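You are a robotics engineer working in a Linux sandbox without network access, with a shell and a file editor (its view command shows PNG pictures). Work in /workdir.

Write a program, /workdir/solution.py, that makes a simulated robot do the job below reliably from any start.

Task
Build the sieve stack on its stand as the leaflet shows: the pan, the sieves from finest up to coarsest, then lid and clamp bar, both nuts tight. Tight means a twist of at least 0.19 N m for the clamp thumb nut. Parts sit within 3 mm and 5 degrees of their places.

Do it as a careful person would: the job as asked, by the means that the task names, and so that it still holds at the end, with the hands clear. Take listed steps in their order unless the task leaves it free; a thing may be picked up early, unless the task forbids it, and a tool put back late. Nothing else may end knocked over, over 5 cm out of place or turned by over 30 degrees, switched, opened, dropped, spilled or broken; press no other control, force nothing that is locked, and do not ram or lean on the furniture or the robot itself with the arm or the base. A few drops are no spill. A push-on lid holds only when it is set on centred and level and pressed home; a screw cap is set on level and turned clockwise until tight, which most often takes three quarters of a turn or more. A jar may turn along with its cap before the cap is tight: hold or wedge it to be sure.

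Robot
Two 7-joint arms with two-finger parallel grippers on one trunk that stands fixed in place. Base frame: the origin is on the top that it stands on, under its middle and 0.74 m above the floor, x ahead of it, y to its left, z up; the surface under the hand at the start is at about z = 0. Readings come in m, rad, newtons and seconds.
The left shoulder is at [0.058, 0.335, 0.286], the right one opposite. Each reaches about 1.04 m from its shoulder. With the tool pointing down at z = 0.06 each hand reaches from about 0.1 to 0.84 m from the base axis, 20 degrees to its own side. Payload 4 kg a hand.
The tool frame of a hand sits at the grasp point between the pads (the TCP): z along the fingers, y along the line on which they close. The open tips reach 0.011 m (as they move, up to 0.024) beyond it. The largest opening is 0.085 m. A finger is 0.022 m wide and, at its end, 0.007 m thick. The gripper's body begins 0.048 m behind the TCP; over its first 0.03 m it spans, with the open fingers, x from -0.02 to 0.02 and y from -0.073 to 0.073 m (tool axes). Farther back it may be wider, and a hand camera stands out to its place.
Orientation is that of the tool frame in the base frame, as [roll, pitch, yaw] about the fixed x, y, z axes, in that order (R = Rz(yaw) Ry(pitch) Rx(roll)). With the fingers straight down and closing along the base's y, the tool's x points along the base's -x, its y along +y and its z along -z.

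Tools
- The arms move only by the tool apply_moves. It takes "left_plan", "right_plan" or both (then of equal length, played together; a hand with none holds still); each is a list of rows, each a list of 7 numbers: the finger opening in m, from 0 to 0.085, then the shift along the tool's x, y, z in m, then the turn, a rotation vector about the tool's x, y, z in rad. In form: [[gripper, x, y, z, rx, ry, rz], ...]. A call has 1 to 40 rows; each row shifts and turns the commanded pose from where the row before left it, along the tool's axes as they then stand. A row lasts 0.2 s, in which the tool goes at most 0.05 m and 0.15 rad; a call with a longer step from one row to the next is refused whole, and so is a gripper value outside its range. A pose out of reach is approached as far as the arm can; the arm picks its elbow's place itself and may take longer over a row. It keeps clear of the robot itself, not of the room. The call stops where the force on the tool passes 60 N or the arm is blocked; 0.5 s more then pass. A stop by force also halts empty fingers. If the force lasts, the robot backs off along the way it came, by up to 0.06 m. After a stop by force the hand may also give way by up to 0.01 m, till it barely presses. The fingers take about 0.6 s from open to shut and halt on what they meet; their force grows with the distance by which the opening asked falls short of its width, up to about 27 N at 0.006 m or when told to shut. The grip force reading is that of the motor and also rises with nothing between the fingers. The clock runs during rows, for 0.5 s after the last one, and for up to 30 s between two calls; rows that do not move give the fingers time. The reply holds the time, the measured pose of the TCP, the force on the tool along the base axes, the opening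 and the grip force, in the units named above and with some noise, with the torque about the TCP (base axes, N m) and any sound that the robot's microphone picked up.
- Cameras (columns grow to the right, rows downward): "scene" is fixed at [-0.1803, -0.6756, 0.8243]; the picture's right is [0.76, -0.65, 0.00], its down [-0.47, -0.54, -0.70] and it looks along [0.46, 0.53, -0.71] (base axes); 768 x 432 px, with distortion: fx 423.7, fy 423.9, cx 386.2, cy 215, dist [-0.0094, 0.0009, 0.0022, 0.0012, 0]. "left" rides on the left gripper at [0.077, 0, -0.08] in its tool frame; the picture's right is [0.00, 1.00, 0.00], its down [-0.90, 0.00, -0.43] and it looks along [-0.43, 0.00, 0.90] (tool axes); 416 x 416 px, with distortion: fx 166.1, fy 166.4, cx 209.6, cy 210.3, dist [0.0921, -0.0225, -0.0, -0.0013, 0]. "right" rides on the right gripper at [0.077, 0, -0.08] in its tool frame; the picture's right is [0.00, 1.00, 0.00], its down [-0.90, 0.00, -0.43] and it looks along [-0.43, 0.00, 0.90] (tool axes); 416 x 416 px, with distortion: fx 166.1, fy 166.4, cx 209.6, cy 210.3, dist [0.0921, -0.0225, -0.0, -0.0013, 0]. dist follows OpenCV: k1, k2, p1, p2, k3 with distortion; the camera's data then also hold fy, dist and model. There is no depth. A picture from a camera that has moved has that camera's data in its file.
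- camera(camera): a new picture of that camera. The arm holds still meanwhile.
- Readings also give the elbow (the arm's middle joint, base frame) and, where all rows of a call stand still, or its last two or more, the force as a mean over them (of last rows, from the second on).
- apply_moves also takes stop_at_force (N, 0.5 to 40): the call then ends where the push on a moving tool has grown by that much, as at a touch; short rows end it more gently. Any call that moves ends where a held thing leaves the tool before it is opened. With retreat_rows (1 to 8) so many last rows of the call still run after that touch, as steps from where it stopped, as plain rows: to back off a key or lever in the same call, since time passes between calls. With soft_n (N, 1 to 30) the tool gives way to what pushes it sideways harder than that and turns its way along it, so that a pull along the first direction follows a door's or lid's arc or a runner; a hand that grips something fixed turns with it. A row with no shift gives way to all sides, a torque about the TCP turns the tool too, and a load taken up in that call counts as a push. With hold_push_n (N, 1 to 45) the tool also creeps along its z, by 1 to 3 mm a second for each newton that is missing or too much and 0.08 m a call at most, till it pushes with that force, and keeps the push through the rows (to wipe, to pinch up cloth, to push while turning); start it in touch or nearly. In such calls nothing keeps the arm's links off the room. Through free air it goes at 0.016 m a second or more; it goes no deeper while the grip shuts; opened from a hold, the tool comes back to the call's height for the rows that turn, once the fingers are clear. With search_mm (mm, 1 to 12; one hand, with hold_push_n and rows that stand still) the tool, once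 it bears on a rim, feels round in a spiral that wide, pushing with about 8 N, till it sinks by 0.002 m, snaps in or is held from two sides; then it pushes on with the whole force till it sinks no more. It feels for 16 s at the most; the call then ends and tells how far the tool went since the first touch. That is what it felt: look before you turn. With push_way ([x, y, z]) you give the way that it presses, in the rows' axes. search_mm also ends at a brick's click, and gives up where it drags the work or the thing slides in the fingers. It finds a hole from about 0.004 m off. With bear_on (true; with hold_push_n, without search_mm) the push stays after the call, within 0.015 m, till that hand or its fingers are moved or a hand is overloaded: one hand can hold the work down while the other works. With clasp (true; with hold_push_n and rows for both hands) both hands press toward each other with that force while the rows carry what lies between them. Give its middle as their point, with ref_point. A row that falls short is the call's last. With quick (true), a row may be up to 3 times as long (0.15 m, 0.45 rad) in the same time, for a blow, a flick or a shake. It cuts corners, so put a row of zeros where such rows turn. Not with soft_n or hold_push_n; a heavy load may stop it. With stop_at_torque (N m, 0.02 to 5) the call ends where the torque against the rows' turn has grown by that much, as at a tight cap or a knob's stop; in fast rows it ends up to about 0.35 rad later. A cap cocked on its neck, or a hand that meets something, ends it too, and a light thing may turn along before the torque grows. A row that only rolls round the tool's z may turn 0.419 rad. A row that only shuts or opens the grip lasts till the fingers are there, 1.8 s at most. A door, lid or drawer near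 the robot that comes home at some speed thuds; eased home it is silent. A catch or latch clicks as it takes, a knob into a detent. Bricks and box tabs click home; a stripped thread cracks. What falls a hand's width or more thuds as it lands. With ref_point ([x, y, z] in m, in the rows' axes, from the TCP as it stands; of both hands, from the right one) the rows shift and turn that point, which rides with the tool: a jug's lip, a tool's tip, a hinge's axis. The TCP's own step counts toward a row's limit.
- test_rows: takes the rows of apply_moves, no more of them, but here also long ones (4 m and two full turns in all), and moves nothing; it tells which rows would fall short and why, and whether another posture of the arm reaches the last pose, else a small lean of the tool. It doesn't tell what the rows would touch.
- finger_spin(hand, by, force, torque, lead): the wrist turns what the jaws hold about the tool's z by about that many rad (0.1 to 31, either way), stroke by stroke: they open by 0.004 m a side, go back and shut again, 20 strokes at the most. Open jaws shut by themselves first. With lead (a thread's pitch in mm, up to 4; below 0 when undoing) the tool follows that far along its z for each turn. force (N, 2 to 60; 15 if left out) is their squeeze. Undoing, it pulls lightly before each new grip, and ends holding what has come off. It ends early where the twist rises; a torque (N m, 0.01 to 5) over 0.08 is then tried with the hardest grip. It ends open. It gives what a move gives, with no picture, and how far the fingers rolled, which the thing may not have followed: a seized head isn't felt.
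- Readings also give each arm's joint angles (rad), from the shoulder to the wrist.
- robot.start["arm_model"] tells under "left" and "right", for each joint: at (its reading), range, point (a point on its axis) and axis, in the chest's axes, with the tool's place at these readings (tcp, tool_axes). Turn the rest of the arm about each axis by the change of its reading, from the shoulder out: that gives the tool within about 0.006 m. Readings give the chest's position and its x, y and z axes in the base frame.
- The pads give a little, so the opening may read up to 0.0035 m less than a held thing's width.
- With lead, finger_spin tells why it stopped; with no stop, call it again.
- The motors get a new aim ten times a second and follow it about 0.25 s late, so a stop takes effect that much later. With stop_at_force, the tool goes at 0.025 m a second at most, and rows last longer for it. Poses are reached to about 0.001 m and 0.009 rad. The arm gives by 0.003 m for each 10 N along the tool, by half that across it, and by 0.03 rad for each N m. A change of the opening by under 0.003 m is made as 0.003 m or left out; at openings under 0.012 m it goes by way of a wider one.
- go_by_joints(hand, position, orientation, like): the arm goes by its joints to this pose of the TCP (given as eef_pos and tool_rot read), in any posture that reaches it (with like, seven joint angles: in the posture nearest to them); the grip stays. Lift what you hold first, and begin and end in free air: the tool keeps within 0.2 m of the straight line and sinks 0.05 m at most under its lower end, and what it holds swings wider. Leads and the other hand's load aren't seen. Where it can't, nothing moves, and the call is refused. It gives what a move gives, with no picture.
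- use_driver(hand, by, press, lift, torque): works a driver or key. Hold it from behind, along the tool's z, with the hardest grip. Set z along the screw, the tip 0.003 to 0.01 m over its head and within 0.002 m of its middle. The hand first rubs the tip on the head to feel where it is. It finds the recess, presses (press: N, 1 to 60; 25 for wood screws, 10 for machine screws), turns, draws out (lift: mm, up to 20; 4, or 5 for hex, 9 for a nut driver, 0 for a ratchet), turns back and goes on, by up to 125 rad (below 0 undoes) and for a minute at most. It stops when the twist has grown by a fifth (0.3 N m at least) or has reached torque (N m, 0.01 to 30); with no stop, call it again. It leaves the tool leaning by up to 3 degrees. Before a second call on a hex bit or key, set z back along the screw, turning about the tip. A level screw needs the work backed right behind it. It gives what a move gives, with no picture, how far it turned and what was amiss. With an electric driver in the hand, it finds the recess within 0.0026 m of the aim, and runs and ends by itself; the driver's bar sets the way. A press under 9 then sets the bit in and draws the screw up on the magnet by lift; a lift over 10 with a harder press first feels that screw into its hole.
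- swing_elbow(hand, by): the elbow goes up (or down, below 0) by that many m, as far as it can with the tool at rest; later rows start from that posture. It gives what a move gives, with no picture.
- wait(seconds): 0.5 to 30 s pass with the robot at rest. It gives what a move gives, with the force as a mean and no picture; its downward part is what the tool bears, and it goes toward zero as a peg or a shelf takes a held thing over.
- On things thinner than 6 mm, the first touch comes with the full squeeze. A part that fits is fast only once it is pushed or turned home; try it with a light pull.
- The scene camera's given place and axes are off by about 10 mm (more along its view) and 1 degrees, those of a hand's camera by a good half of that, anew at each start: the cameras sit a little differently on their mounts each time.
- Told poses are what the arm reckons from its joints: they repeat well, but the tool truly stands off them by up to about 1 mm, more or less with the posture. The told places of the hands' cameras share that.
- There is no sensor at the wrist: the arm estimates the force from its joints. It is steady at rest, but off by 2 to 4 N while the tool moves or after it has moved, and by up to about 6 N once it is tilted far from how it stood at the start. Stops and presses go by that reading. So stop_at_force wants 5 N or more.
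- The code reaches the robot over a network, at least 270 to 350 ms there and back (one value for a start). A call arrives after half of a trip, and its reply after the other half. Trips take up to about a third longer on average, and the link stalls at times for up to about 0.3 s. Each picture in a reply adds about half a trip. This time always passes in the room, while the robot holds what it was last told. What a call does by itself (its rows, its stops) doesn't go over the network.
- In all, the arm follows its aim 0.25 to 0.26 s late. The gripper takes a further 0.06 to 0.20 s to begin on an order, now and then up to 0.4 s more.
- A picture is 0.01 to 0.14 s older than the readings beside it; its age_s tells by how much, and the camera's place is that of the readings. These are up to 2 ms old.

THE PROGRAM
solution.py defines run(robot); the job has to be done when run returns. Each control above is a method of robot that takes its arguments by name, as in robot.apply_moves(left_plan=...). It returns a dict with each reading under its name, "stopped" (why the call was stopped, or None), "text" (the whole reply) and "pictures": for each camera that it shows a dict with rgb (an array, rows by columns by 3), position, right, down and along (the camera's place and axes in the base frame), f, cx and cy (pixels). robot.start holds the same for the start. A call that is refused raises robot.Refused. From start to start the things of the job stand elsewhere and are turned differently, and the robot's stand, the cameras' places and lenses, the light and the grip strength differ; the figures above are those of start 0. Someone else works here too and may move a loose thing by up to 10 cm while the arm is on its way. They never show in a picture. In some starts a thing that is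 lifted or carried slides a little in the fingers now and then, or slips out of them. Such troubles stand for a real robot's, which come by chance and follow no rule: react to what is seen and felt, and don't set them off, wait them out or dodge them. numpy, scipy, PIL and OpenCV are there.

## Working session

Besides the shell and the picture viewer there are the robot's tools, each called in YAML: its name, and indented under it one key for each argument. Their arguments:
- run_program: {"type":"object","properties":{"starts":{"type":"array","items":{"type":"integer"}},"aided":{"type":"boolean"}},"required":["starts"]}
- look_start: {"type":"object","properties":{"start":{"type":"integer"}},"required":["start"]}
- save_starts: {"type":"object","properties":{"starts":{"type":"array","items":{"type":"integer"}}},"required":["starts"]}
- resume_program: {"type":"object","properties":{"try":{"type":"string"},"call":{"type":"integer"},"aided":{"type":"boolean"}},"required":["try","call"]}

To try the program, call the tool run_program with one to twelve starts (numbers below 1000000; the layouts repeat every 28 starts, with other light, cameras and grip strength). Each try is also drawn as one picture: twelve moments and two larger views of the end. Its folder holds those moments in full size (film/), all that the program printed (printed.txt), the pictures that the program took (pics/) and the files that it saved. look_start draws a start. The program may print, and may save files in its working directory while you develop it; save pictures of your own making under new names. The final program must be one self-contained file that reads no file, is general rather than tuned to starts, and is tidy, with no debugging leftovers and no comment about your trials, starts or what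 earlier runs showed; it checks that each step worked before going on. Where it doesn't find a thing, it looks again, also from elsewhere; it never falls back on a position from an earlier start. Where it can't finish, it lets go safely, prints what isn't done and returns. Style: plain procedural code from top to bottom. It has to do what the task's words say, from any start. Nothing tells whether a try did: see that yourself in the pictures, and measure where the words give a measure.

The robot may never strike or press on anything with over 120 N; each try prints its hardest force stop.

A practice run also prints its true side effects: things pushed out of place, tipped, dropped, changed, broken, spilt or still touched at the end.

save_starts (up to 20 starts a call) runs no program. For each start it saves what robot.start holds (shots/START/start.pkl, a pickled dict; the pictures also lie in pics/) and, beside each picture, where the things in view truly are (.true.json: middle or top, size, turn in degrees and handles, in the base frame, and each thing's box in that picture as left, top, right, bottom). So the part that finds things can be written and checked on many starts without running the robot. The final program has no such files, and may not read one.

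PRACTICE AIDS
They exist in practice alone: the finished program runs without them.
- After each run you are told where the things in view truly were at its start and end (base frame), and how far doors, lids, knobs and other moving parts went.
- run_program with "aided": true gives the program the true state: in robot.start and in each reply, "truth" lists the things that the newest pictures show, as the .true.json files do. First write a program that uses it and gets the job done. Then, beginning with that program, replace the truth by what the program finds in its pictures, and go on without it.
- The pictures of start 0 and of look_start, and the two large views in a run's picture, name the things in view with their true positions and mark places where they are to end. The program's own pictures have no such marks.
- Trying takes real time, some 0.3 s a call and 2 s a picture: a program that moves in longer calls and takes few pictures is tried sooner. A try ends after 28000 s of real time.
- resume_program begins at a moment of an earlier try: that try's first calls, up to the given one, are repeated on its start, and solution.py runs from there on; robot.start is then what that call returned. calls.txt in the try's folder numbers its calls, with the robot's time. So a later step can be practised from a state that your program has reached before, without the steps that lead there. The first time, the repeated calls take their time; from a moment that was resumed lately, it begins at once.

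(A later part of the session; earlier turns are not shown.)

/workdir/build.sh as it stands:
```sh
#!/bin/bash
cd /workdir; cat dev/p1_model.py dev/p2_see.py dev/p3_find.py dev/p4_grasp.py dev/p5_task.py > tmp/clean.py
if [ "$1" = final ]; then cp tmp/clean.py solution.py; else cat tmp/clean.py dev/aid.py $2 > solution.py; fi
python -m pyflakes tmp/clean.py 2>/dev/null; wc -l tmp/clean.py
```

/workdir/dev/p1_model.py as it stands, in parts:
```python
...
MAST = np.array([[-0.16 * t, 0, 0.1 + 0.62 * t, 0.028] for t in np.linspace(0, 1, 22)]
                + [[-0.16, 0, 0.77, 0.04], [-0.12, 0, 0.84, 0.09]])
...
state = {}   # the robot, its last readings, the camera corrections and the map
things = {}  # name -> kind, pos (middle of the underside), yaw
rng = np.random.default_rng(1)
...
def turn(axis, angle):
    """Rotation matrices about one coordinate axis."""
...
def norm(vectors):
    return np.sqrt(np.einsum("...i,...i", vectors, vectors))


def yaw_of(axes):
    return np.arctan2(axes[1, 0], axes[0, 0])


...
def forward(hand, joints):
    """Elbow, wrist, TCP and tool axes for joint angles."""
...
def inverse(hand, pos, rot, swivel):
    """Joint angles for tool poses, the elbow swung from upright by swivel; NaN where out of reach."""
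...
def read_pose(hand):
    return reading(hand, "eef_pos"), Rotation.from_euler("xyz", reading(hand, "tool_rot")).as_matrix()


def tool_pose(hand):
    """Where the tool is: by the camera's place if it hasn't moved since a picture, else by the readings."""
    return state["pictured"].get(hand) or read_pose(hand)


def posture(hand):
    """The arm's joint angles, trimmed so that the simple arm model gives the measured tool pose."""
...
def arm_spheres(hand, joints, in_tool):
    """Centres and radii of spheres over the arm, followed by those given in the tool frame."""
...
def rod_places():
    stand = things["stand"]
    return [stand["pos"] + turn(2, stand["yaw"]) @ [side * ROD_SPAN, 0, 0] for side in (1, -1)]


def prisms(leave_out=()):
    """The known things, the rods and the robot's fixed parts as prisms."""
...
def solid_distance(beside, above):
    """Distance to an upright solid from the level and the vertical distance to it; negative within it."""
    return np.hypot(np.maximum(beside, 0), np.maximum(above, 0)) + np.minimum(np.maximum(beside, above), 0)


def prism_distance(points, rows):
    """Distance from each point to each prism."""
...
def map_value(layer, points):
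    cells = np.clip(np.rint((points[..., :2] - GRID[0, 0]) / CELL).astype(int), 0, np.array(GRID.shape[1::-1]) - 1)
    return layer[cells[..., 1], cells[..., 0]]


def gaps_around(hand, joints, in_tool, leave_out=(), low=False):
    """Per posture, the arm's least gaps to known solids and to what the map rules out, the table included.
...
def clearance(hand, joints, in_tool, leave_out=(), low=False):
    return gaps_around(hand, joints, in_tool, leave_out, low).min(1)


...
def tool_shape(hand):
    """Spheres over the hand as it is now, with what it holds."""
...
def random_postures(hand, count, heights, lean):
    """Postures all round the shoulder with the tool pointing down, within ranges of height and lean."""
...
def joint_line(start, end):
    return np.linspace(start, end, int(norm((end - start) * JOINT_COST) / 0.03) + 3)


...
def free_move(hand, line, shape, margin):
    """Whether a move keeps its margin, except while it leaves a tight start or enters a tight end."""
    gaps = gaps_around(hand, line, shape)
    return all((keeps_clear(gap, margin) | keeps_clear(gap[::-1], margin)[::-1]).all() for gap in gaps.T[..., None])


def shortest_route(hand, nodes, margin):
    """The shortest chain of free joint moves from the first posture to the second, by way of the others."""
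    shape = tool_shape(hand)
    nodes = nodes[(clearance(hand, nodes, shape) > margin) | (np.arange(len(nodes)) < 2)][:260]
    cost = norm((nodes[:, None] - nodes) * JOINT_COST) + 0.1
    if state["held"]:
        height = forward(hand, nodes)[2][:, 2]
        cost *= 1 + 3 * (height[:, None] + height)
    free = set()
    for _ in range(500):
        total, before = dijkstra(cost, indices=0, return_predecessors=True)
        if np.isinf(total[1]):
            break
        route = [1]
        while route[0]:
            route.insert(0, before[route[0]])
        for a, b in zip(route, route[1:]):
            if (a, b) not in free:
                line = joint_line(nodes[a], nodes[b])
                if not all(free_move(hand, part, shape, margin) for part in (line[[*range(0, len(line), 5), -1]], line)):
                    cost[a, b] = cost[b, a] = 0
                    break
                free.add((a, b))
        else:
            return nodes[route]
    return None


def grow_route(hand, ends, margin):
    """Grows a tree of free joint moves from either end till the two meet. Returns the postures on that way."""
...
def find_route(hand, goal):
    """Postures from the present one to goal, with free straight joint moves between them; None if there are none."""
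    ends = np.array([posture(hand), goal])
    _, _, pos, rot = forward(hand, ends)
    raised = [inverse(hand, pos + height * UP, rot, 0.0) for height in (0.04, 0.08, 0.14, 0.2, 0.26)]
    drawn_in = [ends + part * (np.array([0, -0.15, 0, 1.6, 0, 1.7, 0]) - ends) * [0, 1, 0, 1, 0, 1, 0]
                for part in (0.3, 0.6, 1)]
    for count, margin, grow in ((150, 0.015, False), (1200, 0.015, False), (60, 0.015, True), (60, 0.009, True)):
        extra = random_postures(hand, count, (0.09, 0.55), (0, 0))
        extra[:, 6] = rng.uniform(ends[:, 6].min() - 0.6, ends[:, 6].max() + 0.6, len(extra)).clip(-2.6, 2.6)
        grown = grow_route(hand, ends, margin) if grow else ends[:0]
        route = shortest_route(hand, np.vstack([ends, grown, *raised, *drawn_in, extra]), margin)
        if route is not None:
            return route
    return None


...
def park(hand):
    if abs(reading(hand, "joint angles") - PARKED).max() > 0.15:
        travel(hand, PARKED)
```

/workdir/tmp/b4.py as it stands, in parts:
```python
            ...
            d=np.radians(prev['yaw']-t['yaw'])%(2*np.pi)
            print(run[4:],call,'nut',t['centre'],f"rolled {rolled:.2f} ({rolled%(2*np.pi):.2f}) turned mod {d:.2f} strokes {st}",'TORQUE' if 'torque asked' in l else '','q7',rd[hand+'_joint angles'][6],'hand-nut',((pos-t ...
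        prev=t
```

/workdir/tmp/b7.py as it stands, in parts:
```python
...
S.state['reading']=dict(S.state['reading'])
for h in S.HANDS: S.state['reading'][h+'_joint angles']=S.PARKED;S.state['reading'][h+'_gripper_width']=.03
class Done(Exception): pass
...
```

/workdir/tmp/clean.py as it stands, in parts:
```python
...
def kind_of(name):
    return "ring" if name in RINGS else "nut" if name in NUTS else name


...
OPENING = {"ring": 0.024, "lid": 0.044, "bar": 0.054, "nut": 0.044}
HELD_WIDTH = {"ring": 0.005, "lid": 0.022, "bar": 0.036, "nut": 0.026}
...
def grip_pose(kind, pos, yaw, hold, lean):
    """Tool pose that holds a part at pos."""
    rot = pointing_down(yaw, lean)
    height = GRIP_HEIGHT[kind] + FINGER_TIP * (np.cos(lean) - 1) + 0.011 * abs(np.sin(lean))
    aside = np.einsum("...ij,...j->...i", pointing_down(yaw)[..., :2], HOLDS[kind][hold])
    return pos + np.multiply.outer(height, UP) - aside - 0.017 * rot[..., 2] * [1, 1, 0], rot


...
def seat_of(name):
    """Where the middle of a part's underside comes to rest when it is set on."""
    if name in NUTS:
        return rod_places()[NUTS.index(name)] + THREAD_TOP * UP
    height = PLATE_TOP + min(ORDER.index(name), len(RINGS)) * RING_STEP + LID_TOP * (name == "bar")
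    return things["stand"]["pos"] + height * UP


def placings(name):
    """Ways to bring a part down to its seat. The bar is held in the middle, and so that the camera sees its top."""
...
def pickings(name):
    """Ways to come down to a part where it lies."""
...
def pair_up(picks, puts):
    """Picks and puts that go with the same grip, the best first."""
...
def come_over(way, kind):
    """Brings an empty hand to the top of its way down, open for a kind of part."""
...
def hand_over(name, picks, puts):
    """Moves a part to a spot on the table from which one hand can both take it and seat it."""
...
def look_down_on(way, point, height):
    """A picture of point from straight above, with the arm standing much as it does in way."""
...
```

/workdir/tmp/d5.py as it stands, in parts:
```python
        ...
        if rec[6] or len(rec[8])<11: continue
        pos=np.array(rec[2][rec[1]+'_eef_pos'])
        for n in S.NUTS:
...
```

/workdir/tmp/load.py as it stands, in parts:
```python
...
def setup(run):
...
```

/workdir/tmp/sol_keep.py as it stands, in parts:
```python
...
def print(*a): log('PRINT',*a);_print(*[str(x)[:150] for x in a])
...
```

```bash
cd /workdir && cat dev/p3_find.py
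```

```text
# ------------------------------------------------------------------ fitting outlines to a picture

def circle(radius, height, count=48, at=0.0, faces=0):
    """Edge points as rows: place, direction, and the way that they must face the camera to be seen (or zeros)."""
    out = turn(2, np.arange(count) * 2 * np.pi / count)[..., 0]
    return np.hstack([radius * out + [at, 0, height], np.cross(UP, out), faces * out])


def rectangle(half_x, half_y, height):
    corners = np.array([[1, 1, 1], [-1, 1, 1], [-1, -1, 1], [1, -1, 1]]) * [half_x, half_y, height]
    sides = [np.linspace(a, b, int(norm(b - a) / 0.006) + 2)[1:-1] for a, b in zip(corners, np.roll(corners, 1, 0))]
    return np.vstack([np.hstack([side, np.gradient(side, axis=0) / 0.006, 0 * side]) for side in sides])


def at_both_rods(radius, height, count):
    return np.vstack([circle(radius, height, count, at) for at in (ROD_SPAN, -ROD_SPAN)])


# Per kind: the edges that place it exactly, and further ones that only help to tell it from a near miss.
EDGES = {
    "ring": (np.vstack([circle(RING_OUT, RING_TOP, 72), circle(RING_IN, RING_TOP, 72)]),
             np.vstack([circle(RING_IN, 0.007, 72, faces=-1), circle(RING_OUT, 0.006, 72, faces=1)])),
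    "lid": (circle(RING_OUT, LID_TOP, 96), circle(0.011, 0.032, 24)),
    "nut": (np.vstack([circle(NUT_OUT, 0.015, 36), circle(0.012, NUT_TOP, 24), circle(0.0047, NUT_TOP, 36)]),
            circle(NUT_OUT, 0.003, 24, faces=1)),
    "bar": (np.vstack([rectangle(0.104, 0.018, BAR_TOP), at_both_rods(0.0046, BAR_TOP, 16),
                       circle(0.012, BAR_TOP, 20)]), np.zeros((0, 9))),
    "stand": (np.vstack([circle(SEAT_OUT, SEAT_TOP, 60), circle(SEAT_IN, SEAT_TOP, 60),
                         rectangle(0.105, 0.07, PLATE_TOP)]), at_both_rods(0.008, 0.02, 12)),
    "rod": (circle(0.0037, ROD_TOP, 32), np.zeros((0, 9)))}


def edge_field(rgb, blur=0.6):
    """The colour gradient as a vector at twice its angle, and its square."""
    smooth = cv2.GaussianBlur(rgb, (0, 0), blur)
    dx, dy = (cv2.Scharr(smooth, cv2.CV_32F, *order) / 32 for order in ((1, 0), (0, 1)))
    xx, xy, yy = (np.einsum("ijk,ijk->ij", a, b) for a, b in ((dx, dx), (dx, dy), (dy, dy)))
    return np.stack([xx - yy, 2 * xy], -1), (xx + yy)[..., None]


def edge_layer(view, blur):
    """Edges at double size to score a fit on: widened and alike in weight with a blur, sharp without."""
    if state["edges"].get("view") is not view:
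        field, square = edge_field(cv2.resize(view["rgb"], None, fx=2, fy=2, interpolation=cv2.INTER_CUBIC), 1.0)
        field *= cv2.resize(np.sign(view["range"]), None, fx=2, fy=2)[..., None]
        state["edges"] = {"view": view, 0: 0.2 * field / (square + 4) ** 0.7, 1: field / (square + 12)}
    if blur not in state["edges"]:
        state["edges"][blur] = cv2.GaussianBlur(state["edges"][1], (0, 0), blur)
    return state["edges"][blur]


def edges_in_view(view, edges, pos, axes):
    """For the edge points that face the camera: their arms from pos, pixels, normals' angles, and which show."""
    camera = camera_pose(view)
    arms, along, faces = (edges[:, k:k + 3] @ axes.T for k in (0, 3, 6))
    keep = np.einsum("ij,ij->i", faces, camera[0] - pos - arms) >= 0
    arms, along = arms[keep], along[keep]
    pixels = project(view, pos + arms, camera)
    tangent = project(view, pos + arms + 1e-4 * along, camera) - pixels
    seen = sample(view["range"], pixels, cv2.INTER_NEAREST) > norm(pos + arms - camera[0])
    return arms, pixels, np.arctan2(tangent[:, 0], -tangent[:, 1]), seen


def edge_score(view, blur, pixels, angle, seen):
    """Mean strength of the picture's edges along each set of pixels."""
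    wanted = (np.c_[np.cos(2 * angle), np.sin(2 * angle)] * seen[:, None] / max(seen.sum(), 1)).astype(np.float32)
    return sample(edge_layer(view, blur), 2 * pixels + 0.5).reshape(-1, wanted.size) @ wanted.ravel()


def match_at(view, kind, pos, axes):
    """How well a kind's edges match the picture's (up to 1), and the share of them that is in view."""
    _, pixels, angle, seen = edges_in_view(view, EDGES[kind][0], pos, axes)
    return float(edge_score(view, 1, pixels, angle, seen)[0]) * (seen.mean() > 0.15), seen.mean()


def fit(view, kind, pos, axes, play):
    """Shifts and turns a kind's edges onto the picture's. Each row of play is a likely shift and turn (base axes).

    Returns the place, the axes, how well the edges match and the share of them that is in view."""
    play = np.array(play, float)
    total = np.zeros(len(play))
    for scale, blur in ((16, 5), (8, 2.5), (4, 1.5), (2, 1), (1, 0), (0.5, 0), (0.25, 0), (0.1, 0)):
        arms, pixels, angle, seen = edges_in_view(view, np.vstack(EDGES[kind]) if blur else EDGES[kind][0], pos, axes)
        if seen.mean() < 0.15:
            break
        motions = play[:, None, :3] + np.cross(play[:, None, 3:], arms)
        shifts = 100 * (project(view, pos + arms + 0.01 * motions) - pixels)
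        across = (shifts[..., 0] * np.cos(angle) + shifts[..., 1] * np.sin(angle))[:, seen] / (0.6 * scale)
        spread = np.linalg.cholesky(np.linalg.inv(across @ across.T / seen.sum() + np.eye(len(play))))
        trials = rng.normal(size=((400 if blur else 80) * len(play), len(play))) @ spread.T
        trials[0] = 0
        moved = pixels + (trials @ shifts.reshape(len(play), -1)).reshape(len(trials), -1, 2)
        step = trials[np.argmax(edge_score(view, blur, moved, angle, seen) - 0.003 * norm(total + trials) ** 2)]
        total += step
        pos, axes = pos + step @ play[:, :3], Rotation.from_rotvec(step @ play[:, 3:]).as_matrix() @ axes
    return pos, axes, *match_at(view, kind, pos, axes)


def level_play(shift, yaw=0.0, height=0.0):
    """The play of a part that stays level."""
    rows = np.diag([shift, shift, height, 0, 0, yaw])
    return rows[rows.any(1)]


# ------------------------------------------------------------------ finding the parts

ROUND = RINGS + ["lid", "stand"]
# The colour ratios of each sieve's wall, from grey.
WALL_TONE = {"purple": (-0.19, 0.3), "yellow": (-0.09, -0.48), "blue": (0.24, 0.31), "orange": (-0.36, -0.35),
             "green": (0.37, -0.27), "red": (-0.55, -0.03)}
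KERNEL_X, KERNEL_Y = np.meshgrid(*[np.arange(-48, 49) * CELL] * 2)


def kind_of(name):
    return "ring" if name in RINGS else "nut" if name in NUTS else name


def peaks(score, least, spacing):
    """The cells where score is above least and the highest around."""
    found = np.argwhere((score >= cv2.dilate(score, np.ones((spacing, spacing)))) & (score > least))
    return [tuple(cell) for i, cell in enumerate(found) if not (norm(found[:i] - cell) < spacing / 2).any()]


def mean_under(layer, shape, factor=1):
    return cv2.filter2D(layer, -1, (factor * shape / shape.sum()).astype(np.float32), borderType=cv2.BORDER_CONSTANT)


def guesses(view, table):
    """Kind, rough place and yaw of whatever looks like a part in the picture."""
    near = abs(GRID - view["place"][:2]) < 0.6
    places = GRID[near[:, 0, 1]][:, near[0, :, 0]]
    pixels = project(view, level_points(places, 0.016))
    rgb, clear, bare = sample(view["rgb"], pixels), sample(view["open"], pixels), sample(table, pixels)
    radius, twice = np.hypot(KERNEL_X, KERNEL_Y), 2 * np.arctan2(KERNEL_Y, KERNEL_X)

    field, square = edge_field(np.log(rgb + 30))
    field *= cv2.erode(clear, np.ones((3, 3)))[..., None] / (square + 0.0006)
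    band = np.exp(-0.5 * ((radius - RING_OUT) / 0.0022) ** 2)
    score = mean_under(field[..., 0], band, np.cos(twice)) + mean_under(field[..., 1], band, np.sin(twice))
    found = [("ring", places[cell], 0.0) for cell in peaks(score, 0.42, 48)]

    score = mean_under(clear - bare, radius < 0.012) + mean_under(bare, abs(radius - 0.027) < 0.004)
    found += [("nut", places[cell], 0.0) for cell in peaks(score, 1.5, 16)]

    light = ((clear - bare) * (tones(rgb)[..., 2] > view["table_tone"][2] - 0.2))[::2, ::2]
    yaws, scores = np.arange(24) * np.pi / 24, []
    for yaw in yaws:
        along, across = (abs(KERNEL_X * np.cos(a) + KERNEL_Y * np.sin(a))[::2, ::2] for a in (yaw, yaw + np.pi / 2))
        outside = np.maximum(along - 0.104, across - 0.018)
        scores.append(mean_under(light, outside < -0.003) - mean_under(light, abs(outside - 0.011) < 0.005))
    best = np.argmax(scores, 0)
    return found + [("bar", places[::2, ::2][cell], yaws[best[cell]]) for cell in peaks(np.max(scores, 0), 0.62, 40)]


def share(view, layer, points):
    """Mean of a layer over those of the points that are in view."""
    pixels = project(view, points)
    clear = sample(view["open"], pixels)
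    return float((sample(layer, pixels) * clear).sum() / max(clear.sum(), 1))


def round_misfits(view, table, pos):
    """How little the circle of a ring at pos looks like each of the round parts."""
    tone = tones(view["rgb"]) - view["table_tone"] + [0.17, 0, 0]
    wall = np.vstack([circle(0.0515, RING_TOP), circle(RING_IN, 0.021, faces=-1), circle(RING_OUT, 0.021, faces=1)])
    way = view["place"] - pos - wall[:, :3]
    facing = np.einsum("ij,ij->i", wall[:, 6:], way) >= 0.15 * norm(way) * norm(wall[:, 6:])
    pixels = project(view, pos + wall[facing, :3])
    wall = sample(tone, pixels)[sample(view["open"], pixels) > 0.5]
    colour = np.median(wall[:, :2], 0)
    inside = np.stack(np.meshgrid(*[np.arange(-0.03, 0.0301, 0.0015)] * 2), -1)
    pixels = project(view, pos + level_points(inside, 0.012))
    light, clear = sample(tone, pixels)[..., 2], sample(view["open"], pixels) > 0.99
    if clear.mean() < 0.3:
        return np.ones(len(ROUND))
    floor = np.median(light[clear])
    light[~clear] = floor
    smooth, weight = (cv2.GaussianBlur(layer * clear, (0, 0), 2)[clear] for layer in (light, 1.0))
    grain = abs(light[clear] - smooth / weight)
    dark = np.clip((min(floor, 0) - np.percentile(wall[:, 2], 25) - 0.2) / 0.25, 0, 1)
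    knob = np.clip((floor - np.percentile(light[norm(inside) < 0.016], 15) - 0.2) / 0.5, 0, 1)
    mesh = np.clip(np.log(np.median(grain) / 0.004 + 1e-6) / 1.3, 0, 1)
    plate = np.clip((0.6 - share(view, table, pos + circle(0.068, 0.012)[:, :3])) / 0.25, 0, 1)
    grey = norm(colour) / 0.2
    misfits = {"black": grey + 1 - dark + knob, "white": grey + dark + knob + 1 - mesh,
               "pan": grey + dark + knob + mesh, "lid": grey + 1 - knob, "stand": grey + knob + 2 - 3 * plate}
    for name, usual in WALL_TONE.items():
        usual = np.array(usual)
        misfits[name] = norm(colour - usual * np.clip(colour @ usual / (usual @ usual), 0.6, 2)) / 0.2
    return np.minimum([misfits[name] + plate for name in ROUND], 2)


def sightings(view):
    """The parts that a picture shows on the table."""
    table, found = table_pixels(view), []
    for kind, place, yaw in guesses(view, table):
        play = level_play(0.012, 0.1 * (kind == "bar"))
        pos, axes, match, seen = fit(view, kind, np.r_[place, 0.0], turn(2, yaw), play)
        distance = norm(pos - view["place"])
        if match < 0.55 or seen < 0.6 or distance > 0.75:
            continue
        if kind == "nut":
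            within, around = (share(view, table, pos + circle(radius, NUT_TOP)[:, :3]) for radius in (0.009, 0.02))
            if around - within < 0.5:
                continue
        misfits = np.zeros(1)
        if kind == "ring":
            misfits = round_misfits(view, table, pos)
            best = ROUND[np.argmin(misfits)]
            if best in ("lid", "stand"):
                height = LID_TOP if best == "lid" else SEAT_TOP
                pos = pos + (pos - view["place"]) * [1, 1, 0] * (RING_TOP - height) / (view["place"][2] - RING_TOP)
                yaws = np.arange(12) * np.pi / 12 if best == "stand" else [0]
                play = level_play(0.004, 0.1 * (best == "stand"))
                pos, axes, match, _ = max((fit(view, best, pos, turn(2, yaw), play) for yaw in yaws),
                                          key=lambda result: result[2])
        found.append(dict(kind=kind, pos=pos, yaw=yaw_of(axes), misfits=misfits,
                          weight=(match * seen * view["place"][2] / distance) ** 2 / distance ** 2))
    return found


def identify(found):
    """Gives the parts that still lie about their places from sightings. Returns the names that were seen."""
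    groups = []
    for sighting in sorted(found, key=lambda one: -one["weight"]):
        if state["placed"] and norm((sighting["pos"] - things["stand"]["pos"])[:2]) < 0.07:
            continue
        same = [group for group in groups if group[0]["kind"] == sighting["kind"]
                and norm(group[0]["pos"] - sighting["pos"]) < (0.025 if sighting["kind"] == "nut" else 0.06)]
        (same[0] if same else groups).append(sighting if same else [sighting])
    names = ORDER[len(state["placed"]):] + ["stand"] * (not state["placed"])
    cost = np.full((len(names), len(groups) + len(names)), 1.5)
    for i, name in enumerate(names):
        for j, group in enumerate(groups):
            weights = np.array([one["weight"] for one in group])
            if group[0]["kind"] != ("ring" if name in ROUND else kind_of(name)):
                cost[i, j] = 9
                continue
            misfits = [one["misfits"][ROUND.index(name)] if name in ROUND else 0.5 for one in group]
            away = norm(things[name]["pos"] - group[0]["pos"]) if name in things else 0.05
            cost[i, j] = np.average(misfits, weights=weights ** 2) + 0.5 / (weights.sum() + 0.3) + 2 * min(away, 0.1)
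            if name in NUTS and name in things and away > 0.03:
                cost[i, j] = 9
    seen = []
    for i, j in zip(*linear_sum_assignment(cost)):
        if j < len(groups):
            best = groups[j][0]
            close = [one for one in groups[j] if norm(one["pos"] - best["pos"]) < 0.012]
            pos = np.average([one["pos"] for one in close], 0, [one["weight"] ** 2 for one in close])
            things[names[i]] = dict(kind=kind_of(names[i]), pos=pos, yaw=best["yaw"])
            seen.append(names[i])
    return seen


def look_out(wanted, least=1):
    """Takes a picture from where most of the wanted places show; None if that is fewer than least."""
    count, hand, joints = best_outlook(level_points(GRID[::12, ::12][wanted[::12, ::12]], 0))
    if count < least:
        return None
    travel(hand, joints)
    view = take_picture(hand)
    add_to_map(view)
    return view


def survey():
    """Looks over the whole table until it is mapped and every part is found. Returns the pictures."""
    views = [make_view(hand, state["robot"].start["pictures"][hand]) for hand in HANDS]
    for view in views:
        add_to_map(view)
    found = sightings(views[0]) + sightings(views[1])
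    update_map()
    for hand in HANDS:
        rise(hand, max(0.01, 0.34 - tool_pose(hand)[0][2]))
    for count in range(30):
        things.clear()
        complete = len(identify(found)) == len(ORDER) + 1
        update_map()
        if complete and count > 11:
            break
        view = look_out((state["looks"] < 2 + count // 8) & (state["to_table"] < 0.08), 50 if complete else 1)
        if view:
            views.append(view)
            found += sightings(view)
        elif complete:
            break
    else:
        raise RuntimeError("couldn't find: " + ", ".join(name for name in ORDER + ["stand"] if name not in things))
    return views


def postures_over(hand, point, height, yaws, lean=0.0, sight=(0.03, 0)):
    """Free postures with the TCP at height, in which the camera sees point in the direction sight (tool x, y)."""
    yaw, swivel = (choice.ravel() for choice in np.meshgrid(yaws, [0, 0.3, -0.3]))
    rot = pointing_down(yaw, lean)
    to_tool, tool_axes = state["mount"][hand]
    camera, way = rot @ (-to_tool @ tool_axes), rot @ [*sight, 1]
    pos = point - camera - way * (point[2] - height - camera[:, 2:]) / way[:, 2:]
    joints = inverse(hand, pos, rot, swivel)
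    return joints[clearance(hand, joints, tool_shape(hand)) > 0.017]


def nearest(options, joints, weights=JOINT_COST):
    return options[np.argmin(norm((options - joints) * weights))]


def mount_from(views, middle):
    """The correction of a camera's mount that makes its pictures of one ring agree, and what is left over (px)."""
    hand = views[0]["hand"]
    for shift, height in ((0.012, 0.008), (0.003, 0.002)):
        marks = []
        for view in views:
            pos, _, match, _ = fit(view, "ring", middle, np.eye(3), level_play(shift, height=height))
            if match < 0.5:
                return np.inf
            top = pos[None] + RING_TOP * UP
            marks.append(np.r_[project(view, top)[0], 50 * np.log(norm(top[0] - camera_pose(view)[0]))])

        def misses(unknown):
            top, rows = np.r_[unknown[6:], RING_TOP][None], []
            for view, mark in zip(views, marks):
                pose = camera_pose(view, unknown[:6])
                rows.append(np.r_[project(view, top, pose)[0], 50 * np.log(norm(top[0] - pose[0]))] - mark)
            return np.r_[np.ravel(rows * np.array([1, 1, 0.3])), 30 * unknown[:3], 12 * unknown[3:6]]

        result = least_squares(misses, np.r_[state["correction"][hand], middle[:2]], x_scale=0.01)
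        state["correction"][hand], middle = result.x[:6], np.r_[result.x[6:], 0]
    return abs(result.fun[:-6]).max()


def calibrate(hand):
    """Measures how the hand's camera truly sits, from pictures of one ring with the wrist turned all round."""
    stations = [(0.3, (0, 0.6), -2.2), (0.1, (0, 0), -2.2), (0.1, (-0.35, 0.5), -1.1), (0.1, (0, 0), 0),
                (0.1, (-0.35, -0.5), 1.1), (0.1, (0, 0), 2.2), (0.3, (0, -0.6), 2.2)]
    park(HANDS[hand == "left"])
    set_fingers(hand, OPENING["ring"])
    if reading(hand, "joint angles")[6] > 0:
        stations.reverse()
    tried = []
    for _ in range(4):
        plans = []
        for name in set(RINGS) - set(tried):
            middle = things[name]["pos"] + RING_TOP * UP
            options = [postures_over(hand, middle, height, ALL_ROUND, 0, sight) for height, sight, _ in stations]
            if all(len(choice) for choice in options):
                wanted = [[0, 0, 0, 0, 0, 0, wrist] for _, _, wrist in stations]
                route = np.array([nearest(*pair, [0, 0, 1, 0, 1, 0, 1]) for pair in zip(options, wanted)])
                plans.append((abs(route - wanted)[:, [2, 4, 6]].sum() + 3 * (name in ("pan", "green", "black"))
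                              + 2 * norm(middle - things["stand"]["pos"]), name, route))
        if not plans:
            break
        _, name, route = min(plans, key=lambda plan: plan[0])
        tried.append(name)
        views = []
        for joints in route:
            travel(hand, joints)
            views.append(take_picture(hand))
        if mount_from(views, things[name]["pos"]) < 0.8:
            return
        state["correction"][hand] = np.zeros(6)
        identify(sightings(views[-1]))
        stations.reverse()
    raise RuntimeError(f"couldn't calibrate the {hand} camera")


def brass_pixels(view, scale=1):
    """1 where the picture, enlarged by scale, has the colour of the nuts or of glare on them."""
    rgb = cv2.resize(view["rgb"], None, fx=scale, fy=scale)
    tone = tones(rgb) - state["table_tone"][view["hand"]]
    glare = (rgb[..., 0] > 225) & (rgb[..., 0] > rgb[..., 2] - 8)
    return ((tone[..., 0] + tone[..., 1] < -0.35) | glare).astype(np.uint8)


def spot_nut(view, name):
    """Notes a lost nut, however it lies, at a brass patch with bare table round it. Returns whether one shows."""
    points, radius = level_points(GRID, 0.012), np.hypot(KERNEL_X, KERNEL_Y)
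    pixels = project(view, points)
    brass = sample(brass_pixels(view) * view["open"], pixels)
    within = mean_under(brass, radius < 0.008)
    around = mean_under(sample(table_pixels(view), pixels) - 2 * brass, abs(radius - 0.025) < 0.004)
    score = within * around * (within > 0.6) * (state["to_table"] < 0) * (norm(points - view["place"]) < 0.7)
    for other in set(NUTS) & set(things):
        middle = things[other]["pos"] + 0.008 * UP
        score *= norm(pixels - project(view, middle)) > 0.022 * view["lens"][0, 0] / norm(middle - view["place"])
    if score.max() > 0.45:
        things[name] = dict(kind="nut", pos=np.r_[GRID.reshape(-1, 2)[score.argmax()], 0.0], yaw=0.0)
    return name in things


def find_again(name, around):
    """Looks for a part that isn't where it was: close by first, then ever farther off."""
    things.pop(name, None)
    for hand in HANDS:
        park(hand)
    for count, reach in enumerate([0.13, 0.2, 0.2, 0.3, 0.3, 0.45, 0.45] + [2] * 12):
        if count in (0, 7):
            state["looks"][:] = 0
        near = (norm(GRID - around[:2].astype(np.float32)) < reach) & (state["to_table"] < 0)
        view = look_out(near & (state["looks"] < 2)) or look_out(near)
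        if view and (spot_nut(view, name) if name in NUTS else name in identify(sightings(view))):
            return
    raise RuntimeError(f"couldn't find the {name} again")
```

```bash
cd /workdir && sed -n 236,356p dev/p5_task.py; nproc; free -g
```

```text
def nut_outline(view, place):
    """The convex outline (px) of the brass patch nearest to a place on the table."""
    patches = cv2.findContours(brass_pixels(view, 3), cv2.RETR_EXTERNAL, cv2.CHAIN_APPROX_SIMPLE)[0]
    outlines = [cv2.convexHull(one).astype(np.float32) / 3 - 1 / 3 for one in patches if cv2.contourArea(one) > 900]
    if not outlines:
        raise RuntimeError("the nut isn't where it was seen")
    return min(outlines, key=lambda outline: norm(outline.mean((0, 1)) - project(view, place + 0.01 * UP)))


def outline_misfit(lie, tilt, views, outlines):
    """The share of area that outlines don't have in common with those of a nut at lie (x, y, heading)."""
    rims, misfits = [*lie[:2], NUT_RESTS[tilt]] + NUT_RIMS @ (turn(2, lie[2]) @ turn(1, tilt)).T, []
    for view, outline in zip(views, outlines):
        own = cv2.convexHull(project(view, rims).astype(np.float32))
        common = cv2.intersectConvexConvex(own, outline)[0]
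        misfits.append(1 - common / (cv2.contourArea(own) + cv2.contourArea(outline) - common))
    return np.mean(misfits)


def fit_lie(views, place):
    """The misfit, tilt and lie of the nut near place that agree best with its outlines in several pictures."""
    outlines, fits = [nut_outline(view, place) for view in views], []
    for tilt in NUT_RESTS:
        for heading in ALL_ROUND[::4] if 0 < tilt < np.pi else [0]:
            simplex = np.r_[place[:2], heading] + np.vstack([np.zeros(3), np.diag([0.006, 0.006, 0.4])])
            result = minimize(outline_misfit, simplex[0], (tilt, views, outlines), "Nelder-Mead",
                              options=dict(initial_simplex=simplex, maxfev=120))
            fits.append((result.fun, tilt, result.x))
    return min(fits, key=lambda result: result[0])


def how_it_lies(name):
    """Looks at a nut on the table from two sides and notes its place. Returns its tilt and where its top points."""
    nut, ways, views = things[name], pickings(name), []
    if not ways:
        raise RuntimeError(f"no way to reach the {name}")
    sights = np.array([pointing_down(way["yaw"], way["lean"]) @ [-0.6, 0, 1] for way in ways])
    for way in (ways[0], ways[np.argmax(norm(sights - sights[0]) - [0.25 * way["cost"] for way in ways])]):
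        come_over(way, "nut")
        reach_down(name, way["hand"], *grip_pose("nut", nut["pos"] + 0.04 * UP, way["yaw"], 0, way["lean"]))
        views.append(take_picture(way["hand"]))
        withdraw()
    misfit, tilt, lie = fit_lie(views, nut["pos"])
    if misfit > 0.35:
        raise RuntimeError(f"the {name} isn't where it was seen")
    nut["pos"] = np.r_[lie[:2], 0]
    return tilt, lie[2]


def leans_from(way, heading):
    """Whether a hand comes in aslant from the side to which heading points."""
    return np.sign(way["lean"]) * np.cos(way["yaw"] - heading) < -0.99


def plan_roll(name, tilt, heading):
    """A pick and a put whose leans differ so that a nut rolls toward upright, or else only comes into the open.

    The put leaves the nut so that there is room to roll it on."""
    pos, upside_down = things[name]["pos"], tilt == np.pi
    picks = sorted((way for hand in HANDS for way in approaches(hand, name, pos, heading + ALL_ROUND, HOVER, [name])),
                   key=lambda way: way["cost"] + 3 * abs(np.sin(2 * (way["yaw"] - heading))) - 9 * way["roomy"])
    rolls = [(pick, -pick["lean"]) for pick in picks
             if abs(pick["lean"]) == (0.4 if tilt < 1 else 0.8) and (upside_down or leans_from(pick, heading))]
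    for pick, lean in rolls[:2] + [(pick, pick["lean"]) for pick in picks[:2]]:
        twist = np.pi * (pick["lean"] > 0) if upside_down else heading - pick["yaw"]
        for spot in free_spots("ring")[:180:3]:
            ways = resting_ways(pick["hand"], name, spot)
            onward = [way for way in ways if abs(way["lean"]) == 0.8]
            for put in ways:
                if put["lean"] == lean and all(any(leans_from(way, put["yaw"] + twist + off) for way in onward)
                                               for off in (-0.26, 0, 0.26)):
                    return pick, put
    raise RuntimeError(f"no way to take the fallen {name}")


def set_upright(name):
    """Sees to it that a nut on the table stands on its collar, rolling it by a quarter turn at a time."""
    for _ in range(6):
        tilt, heading = how_it_lies(name)
        if tilt == 0:
            return
        pick, put = plan_roll(name, tilt, heading)
        hand, place = pick["hand"], things[name]["pos"]
        pos, rot = grip_pose("nut", place - 0.002 * UP, pick["yaw"], 0, pick["lean"])
        come_over(pick, "nut")
        take_picture(hand)
        move(hand, pos + 0.03 * UP, rot)
        reach_down(name, hand, pos, rot)
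        width, axes = set_fingers(hand, 0.0), pointing_down(0, put["lean"]).T
        if width < 0.012:
            raise RuntimeError(f"the fingers missed the {name}")
        state["held"] = dict(put, name=name, kind="nut", width=width, axes=axes,
                             offset=(place + NUT_RESTS[tilt] * UP - pos) @ rot - 0.012 * axes[:, 2])
        del things[name]
        withdraw()
        set_down(put, upright=False)
    raise RuntimeError(f"the {name} doesn't come upright")


# ------------------------------------------------------------------ measuring the stand

def look_down_on(way, point, height):
    """A picture of point from straight above, with the arm standing much as it does in way."""
    hand = way["hand"]
    park(HANDS[hand == "left"])
    for yaws, lean in (([way["yaw"]], 0), (ALL_ROUND, 0), (ALL_ROUND, way["lean"])):
        for sight, higher in ((0.03, 0), (0.03, 0.03), (-0.12, 0)):
            options = postures_over(hand, point, height + higher, yaws, lean, (sight, 0))
            if len(options):
                travel(hand, nearest(options, way["joints"]))
                return take_picture(hand)
    raise RuntimeError("no free view of the stand")


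def move_stand(pos, yaw):
    """Notes that the stand has come to stand elsewhere, with all that is on it."""
    yaw = things["stand"]["yaw"] + wrap(yaw - things["stand"]["yaw"], np.pi)
    things["stand"].update(pos=pos * [1, 1, 0], yaw=yaw)
    for name in state["placed"]:
2
               total        used        free      shared  buff/cache   available
Mem:               3           0           3           0           0           3
Swap:              0           0           0
```

```bash
cd /workdir && python - <<'E'
p='dev/p1_model.py';s=open(p).read()
s=s.replace("""                line = joint_line(nodes[a], nodes[b])
                if not all(free_move(hand, part, shape, margin) for part in (line[[*range(0, len(line), 5), -1]], line)):
""","""                line = joint_line(nodes[a], nodes[b])
                coarse = line[[*range(0, len(line), 5), -1]]
                if not (free_move(hand, coarse, shape, margin) and free_move(hand, line, shape, margin)):
""")
open(p,'w').write(s)
E
./build.sh dev; awk 'length>120' tmp/clean.py; ls runs; cat > tmp/e1.py <<'E'
# route feasibility on recorded maps
from load import *
import time
from scipy.spatial.transform import Rotation as Ro
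def put_arm(h,q):
    r=S.state['reading'];_,_,p,R=S.forward(h,np.array(q));r[h+'_joint angles']=np.array(q);r[h+'_eef_pos']=p;r[h+'_tool_rot']=Ro.from_matrix(R).as_euler('xyz');S.state['pictured']={}
stats=[];tag=['']
def travel(h,goal):
    t=time.process_time();r=S.find_route(h,goal);t=time.process_time()-t
    if r is None: print('   NOROUTE',tag[0],h,f'{t:.0f}s',S.gaps_around(h,np.array([S.posture(h),goal]),S.tool_shape(h)).round(3).tolist(),flush=True)
    elif t>6: print('   slow',tag[0],h,f'{t:.0f}s',len(r),flush=True)
    stats.append(t);put_arm(h,goal)
S.travel=travel
def set_fingers(h,o): S.state['opening'][h]=o;S.state['reading'][h+'_gripper_width']=o
S.set_fingers=set_fingers
S.take_picture=lambda h:None
def rise(h,dz,sw=0):
    p,R=S.read_pose(h);q=S.inverse(h,(p+dz*S.UP)[None],R,np.array([sw]))[0]
    if np.isnan(q).any(): print('   nan rise',tag[0])
    else: put_arm(h,q)
def pick_up(name,way):
    h=way['hand'];th=S.things[name];k=th['kind'];tag[0]='to '+name;S.come_over(way,k)
    p,R=S.grip_pose(k,th['pos'],way['yaw'],way['hold'],way['lean']);put_arm(h,S.inverse(h,p[None],R,np.array([way['swivel']]))[0])
    set_fingers(h,S.HELD_WIDTH[k]);S.state['held']=dict(way,name=name,kind=k,width=S.HELD_WIDTH[k],offset=(th['pos']-p)@R,axes=R.T@S.turn(2,S.yaw_of(R)));del S.things[name]
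    heights=np.linspace(0.03,way['top'],9);j=S.inverse(h,p+heights[:,None]*S.UP,R,way['swivel'])
    room=S.clearance(h,j,S.tool_shape(h),S.ORDER+['rods','stand'],low=True);free=np.logical_and.accumulate(room>=min(room[0],.015)-.002)
    put_arm(h,j[free][-1]);tag[0]='with '+name
S.pick_up=pick_up
def set_down(way,upright=True):
    n=S.state['held']['name'];travel(way['hand'],way['joints']);S.things[n]=dict(kind=S.kind_of(n),pos=way['spot'].copy(),yaw=way['yaw']);S.state['held']=None;set_fingers(way['hand'],S.OPENING[S.kind_of(n)])
S.set_down=set_down
for run in sys.argv[1:]:
    setup(run);S.state['reading']=dict(S.state['reading']);S.state['placed']=[];S.state['held']=None;stats.clear()
    for h in S.HANDS: put_arm(h,S.PARKED);set_fingers(h,.024)
    for n in S.ORDER:
        try:
            for _ in range(2):
                picks,puts=S.pickings(n),S.placings(n);pairs=S.pair_up(picks,puts)
                if pairs: break
                S.hand_over(n,picks,puts)
            pick,put=pairs[0];tag[0]='look '+n
            if n not in S.NUTS:
                S.look_down_on(put,S.seat_of(n),.295)
                for r in S.rod_places(): S.look_down_on(put,r+S.ROD_TOP*S.UP,.285)
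            pick_up(n,pick)
            if n!='bar': S.look_down_on(put,S.seat_of(n),.295)
            travel(put['hand'],put['joints']);set_fingers(put['hand'],S.OPENING[S.kind_of(n)])
        except RuntimeError as e: print('   ERR',n,e)
        S.state['held']=None;S.things[n]=dict(kind=S.kind_of(n),pos=S.seat_of(n),yaw=S.things['stand']['yaw']);S.state['placed'].append(n)
    tag[0]='park'
    for h in S.HANDS: S.park(h)
    print(run,len(stats),f'sum {sum(stats):.0f} max {max(stats):.1f}',flush=True)
E
```

```text
1739 tmp/clean.py
002_start1
004_start1
005_start1
006_start19
007_start19
008_start19
009_start19
010_start19
011_start19
012_start1
012_start11
012_start14
012_start17
013_start0
013_start1
013_start19
014_start0
014_start1
014_start14
014_start19
014_start2
014_start7
015_start0
015_start1
015_start11
015_start19
015_start5
015_start7
016_start0
016_start11
016_start13
016_start18
016_start22
016_start26
016_start7
016_start9
017_start10
017_start11
017_start13
017_start15
017_start16
017_start24
017_start25
017_start27
018_start30
018_start31
018_start32
018_start34
018_start36
018_start40
018_start42
018_start45
019_start31
020_start31
021_start31
022_start31
023_start30
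024_start30
025_start30
026_start30
```

```bash
cd /workdir/tmp && export OMP_NUM_THREADS=1 OPENBLAS_NUM_THREADS=1; ls ../runs/01[678]_*/map.pkl | wc -l; (timeout 560 python e1.py 016_start7 016_start11 016_start18 016_start22 016_start26 017_start11 017_start16 017_start27 018_start30 018_start31 018_start32 > e1a.txt 2>&1 &) ; timeout 560 python e1.py 016_start0 017_start10 017_start13 017_start15 017_start24 017_start25 018_start34 018_start36 018_start40 018_start42 018_start45 015_start1 > e1b.txt 2>&1; sleep 5; cat e1a.txt e1b.txt
```

```text
22
016_start7 72 sum 4 max 2.0
Traceback (most recent call last):
  File "/workdir/tmp/e1.py", line 38, in <module>
    picks,puts=S.pickings(n),S.placings(n);pairs=S.pair_up(picks,puts)
               ~~~~~~~~~~^^^
  File "/workdir/tmp/clean.py", line 1032, in pickings
    thing = things[name]
            ~~~~~~^^^^^^
KeyError: 'pan'
016_start0 74 sum 1 max 0.1
017_start10 74 sum 1 max 0.1
017_start13 72 sum 1 max 0.1
017_start15 74 sum 1 max 0.1
017_start24 72 sum 1 max 0.1
017_start25 74 sum 1 max 0.1
018_start34 72 sum 1 max 0.0
018_start36 72 sum 1 max 0.0
018_start40 72 sum 1 max 0.0
018_start42 74 sum 1 max 0.1
018_start45 72 sum 1 max 0.0
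015_start1 72 sum 2 max 0.5
```

```bash
cd /workdir/tmp && export OMP_NUM_THREADS=1 OPENBLAS_NUM_THREADS=1; timeout 560 python e1.py 016_start18 016_start22 016_start26 017_start11 017_start16 017_start27 018_start30 018_start31 018_start32 015_start7 015_start11 2>&1 | tail -40
```

```text
016_start18 74 sum 2 max 1.1
016_start22 72 sum 1 max 0.0
016_start26 72 sum 1 max 0.6
017_start11 74 sum 1 max 0.1
   NOROUTE with lid right 6s [[0.013, 0.007], [0.022, 0.094]]
017_start16 72 sum 9 max 6.2
   NOROUTE to lid right 6s [[0.075, 0.074], [0.001, -0.001]]
   NOROUTE with lid right 6s [[-0.0, -0.001], [0.035, 0.089]]
017_start27 74 sum 13 max 6.2
018_start30 72 sum 1 max 0.1
018_start31 74 sum 1 max 0.1
018_start32 72 sum 1 max 0.0
015_start7 72 sum 5 max 2.1
015_start11 74 sum 1 max 0.1
```

```bash
cd /workdir/tmp && export OMP_NUM_THREADS=1 OPENBLAS_NUM_THREADS=1; cat > e2.py <<'E'
import sys
runs=sys.argv[1:];sys.argv=sys.argv[:1]
src=open('e1.py').read()
src=src.replace("    stats.append(t);put_arm(h,goal)","""    if r is None:
        pickle.dump((S.state['reading'],S.state['held'],S.things,S.state['opening'],h,goal),open(f'nr_{run}_{tag[0].replace(" ","")}.pkl','wb'))
        for q in (S.posture(h),goal):
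            c,rad=S.arm_spheres(h,q[None],S.tool_shape(h));c=c[0]
            sol=S.prism_distance(c,S.prisms())-rad[:,None];sol[:4,-2:]=1
            i,j=np.unravel_index(sol.argmin(),sol.shape);mast=(S.norm(c[:,None]-S.MAST[:,:3])-S.MAST[:,3]).min(1)-rad
            b=S.map_value(S.state['to_bounds'],c)-rad;b[:4]=1;tl=S.solid_distance(S.map_value(S.state['to_tall'],c),c[:,2]-S.TALL)-rad
            print('      q',q.round(2),'tcp',S.forward(h,q)[2],'prism',i,j,sol.min().round(3),'mast',mast.argmin(),mast.min().round(3),'bounds',b.argmin(),b.min().round(3),c[b.argmin()],'tall',tl.argmin(),tl.min().round(3),'table',(c[:,2]-.02-rad).min().round(3))
    stats.append(t);put_arm(h,goal)""")
sys.argv+=runs
exec(src)
E
python e2.py 017_start16 017_start27; grep -n "lid" ../runs/017_start27/log.txt | head -30
```

```text
017_start16 72 sum 5 max 2.7
   NOROUTE with lid right 6s [[-0.0, -0.001], [0.035, 0.089]]
      q [ 2.48  0.7   0.46  1.77 -0.2   0.88 -2.21] tcp [-0.1439  0.0357  0.0782] prism 36 15 -0.0 mast 9 0.007 bounds 12 -0.001 [-0.2033  0.0516  0.3815] tall 33 0.538 table 0.016
      q [ 0.93  0.27 -0.    1.58  0.    1.29  0.06] tcp [0.3085 0.0013 0.295 ] prism 38 14 0.035 mast 6 0.227 bounds 4 0.089 [ 0.1104 -0.2628  0.59  ] tall 33 0.19 table 0.225
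017_start27 74 sum 12 max 6.3
4:  150.0 #67 get_bearings pan [ 0.837 -0.152] e2; purple [ 0.172 -0.098] e2; yellow [0.69  0.103] e2; blue [ 0.047 -0.135] e2; orange [ 0.532 -0.16 ] e2; black [0.118 0.18 ] e2; green [ 0.673 -0.154] e2; white [0.149 0.033] e1; red [0.545 0.023] e1; lid [-0.141  0.035] e1; bar [ 0.354 -0.044] e1; first nut [ 0.283 -0.144] e1; second nut [ 0.394 -0.155] e1; stand [0.353 0.07 ] e1 cpu 17.9
240:  826.1 #456    fit track lid d [-1.1  0.2  0. ] r [0. 0. 0.] m 0.93 seen 1.00 err [-0.8  1.1  0. ] tilt 0
241:  829.3 #458    fit track lid d [0.2 0.2 0. ] r [0. 0. 0.] m 0.95 seen 0.82 err [-0.6  1.3  0. ] tilt 0
242:  834.4 #462    fit take_hold lid d [-0.2  0.2  0. ] r [0. 0. 0.] m 0.96 seen 0.75 err [-0.2  2.  -0. ] tilt 0
244:  836.4 #463 pick_up lid left hold 0 lean -0.2 w 0.0218 off [ 0.004  -0.      0.0385] q [ 2.35  0.42 -0.    2.12  0.34  0.63  1.3 ] cpu 0.7
258:  872.2 #485    fit check_seat lid d [-0.6  0.4 -0.7] r [0.004 0.    0.004] m 0.97 seen 0.79 err [ 0.4  0.7 -0.7] tilt 0
259:  874.2 #486 install DONE lid cpu 3.8
270:  940.0 #517    fit find_top lid d [ 1.  -0.1  0. ] r [0. 0. 0.] m 0.97 seen 1.00 err [1.3 0.7 0. ] tilt 0
274:  945.0 #521 centre_lid [-0.18  0.76  0.  ] cpu 0.3
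```

View /workdir/runs/017_start27/map.png

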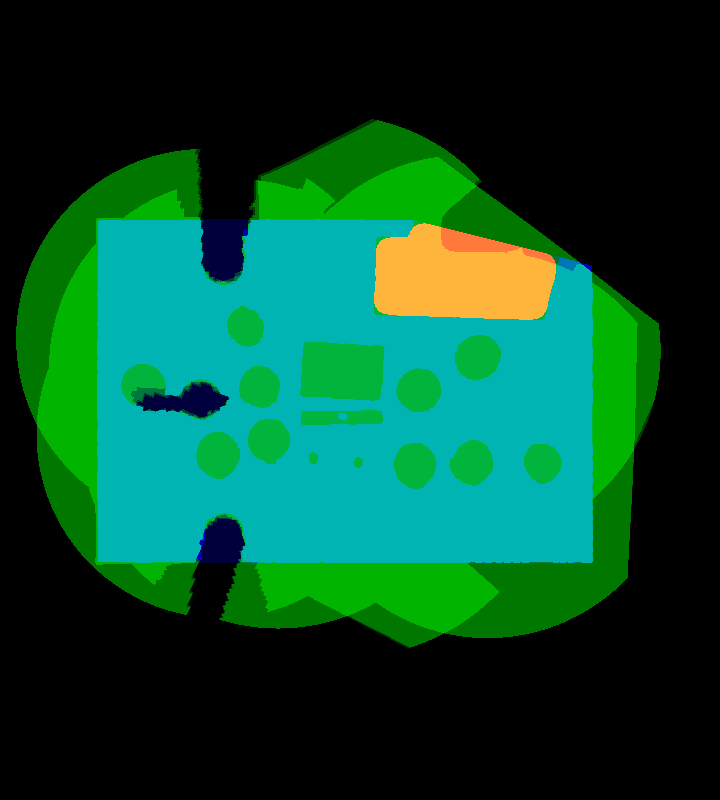

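```bash
cd /workdir && python - <<'E'
p='dev/p1_model.py';s=open(p).read()
s=s.replace("""    for count, margin, grow in ((150, 0.015, False), (1200, 0.015, False), (60, 0.015, True), (60, 0.009, True)):
        extra = random_postures(hand, count, (0.09, 0.55), (0, 0))
        extra[:, 6] = rng.uniform(ends[:, 6].min() - 0.6, ends[:, 6].max() + 0.6, len(extra)).clip(-2.6, 2.6)
        grown = grow_route(hand, ends, margin) if grow else ends[:0]
""","""    for count, margin in ((150, 0.015), (1200, 0.015), (0, 0.015), (0, 0.009), (0, 0.005), (0, 0.002), (0, 0.002)):
        extra = random_postures(hand, count or 60, (0.09, 0.55), (0, 0))
        extra[:, 6] = rng.uniform(ends[:, 6].min() - 0.6, ends[:, 6].max() + 0.6, len(extra)).clip(-2.6, 2.6)
        grown = ends[:0] if count else grow_route(hand, ends, margin)
""")
open(p,'w').write(s)
E
./build.sh dev; cd tmp; export OMP_NUM_THREADS=1 OPENBLAS_NUM_THREADS=1
python - <<'E'
s=open('e1.py').read()
s=s.replace("for run in sys.argv[1:]:\n    setup(run);","import os\nSEED=int(os.environ.get('SEED',0));rg=np.random.default_rng(SEED);S.rng=np.random.default_rng(SEED)\ndef shift(n):\n    home=S.things[n]['pos'].copy();k=S.kind_of(n)\n    for _ in range(20):\n        q=home+S.turn(2,rg.uniform(0,7))@[rg.uniform(.02,.1),0,0]\n        pts=q+[0,0,.005]+(np.linspace(-.086,.086,7)[:,None]*S.turn(2,S.things[n]['yaw'])[:,0] if k=='bar' else np.zeros((1,3)))\n        r={'bar':.02,'nut':.013}.get(k,.053)\n        if S.prism_distance(pts,S.prisms([n])).min()>r+.01 and min(S.map_value(S.state['to_tall'],pts).min(),S.map_value(S.state['to_bounds'],pts).min())>r+.01:\n            S.things[n]['pos']=q;return\nfor run in sys.argv[1:]:\n    setup(run);")
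s=s.replace("        try:\n            for _ in range(2):","        if SEED and rg.random()<.6: shift(n)\n        home=S.things[n]['pos'].round(3)\n        try:\n            for _ in range(2):").replace("print('   ERR',n,e)","print('   ERR',n,home,e)")
open('e1.py','w').write(s)
E
R="016_start7 016_start18 016_start22 016_start26 017_start11 017_start16 017_start27 015_start1"
(for s in 0 1 2; do SEED=$s python e1.py $R; done > e1a.txt 2>&1 &) ; for s in 3 4 5; do SEED=$s timeout 190 python e1.py $R; done > e1b.txt 2>&1; sleep 5; cat e1a.txt e1b.txt
```

```text
1739 tmp/clean.py
016_start7 72 sum 4 max 1.9
016_start18 74 sum 2 max 0.3
016_start22 72 sum 1 max 0.0
016_start26 72 sum 1 max 0.5
017_start11 74 sum 1 max 0.2
017_start16 72 sum 8 max 4.3
   slow with lid right 13s 5
017_start27 74 sum 16 max 13.3
015_start1 72 sum 1 max 0.3
016_start7 72 sum 5 max 2.5
016_start18 74 sum 1 max 0.4
016_start22 72 sum 1 max 0.1
   ERR lid [-0.117  0.006  0.   ] no way to bring the lid to the stand
016_start26 66 sum 1 max 0.1
017_start11 74 sum 1 max 0.1
017_start16 72 sum 4 max 1.8
017_start27 72 sum 4 max 1.5
015_start1 72 sum 1 max 0.4
016_start7 72 sum 5 max 2.7
016_start18 74 sum 4 max 1.7
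016_start22 74 sum 1 max 0.1
016_start26 72 sum 1 max 0.5
017_start11 74 sum 1 max 0.1
017_start16 72 sum 4 max 2.0
   slow with lid right 15s 5
017_start27 74 sum 17 max 15.1
015_start1 72 sum 1 max 0.1
016_start7 72 sum 9 max 3.3
016_start18 74 sum 4 max 1.4
016_start22 72 sum 1 max 0.0
016_start26 72 sum 3 max 1.3
017_start11 72 sum 1 max 0.0
017_start16 72 sum 6 max 3.2
   slow to lid right 9s 6
   slow with lid right 11s 6
017_start27 74 sum 23 max 11.4
015_start1 72 sum 1 max 0.4
016_start7 72 sum 4 max 1.7
016_start18 72 sum 4 max 2.3
016_start22 72 sum 1 max 0.0
016_start26 72 sum 3 max 1.1
017_start11 74 sum 1 max 0.1
017_start16 74 sum 4 max 2.4
017_start27 72 sum 3 max 1.3
015_start1 72 sum 3 max 1.2
016_start7 72 sum 4 max 2.0
016_start18 72 sum 3 max 1.3
016_start22 72 sum 1 max 0.0
016_start26 72 sum 4 max 2.4
017_start11 72 sum 1 max 0.0
017_start16 74 sum 6 max 2.2
017_start27 74 sum 2 max 0.7
015_start1 72 sum 4 max 1.4
```

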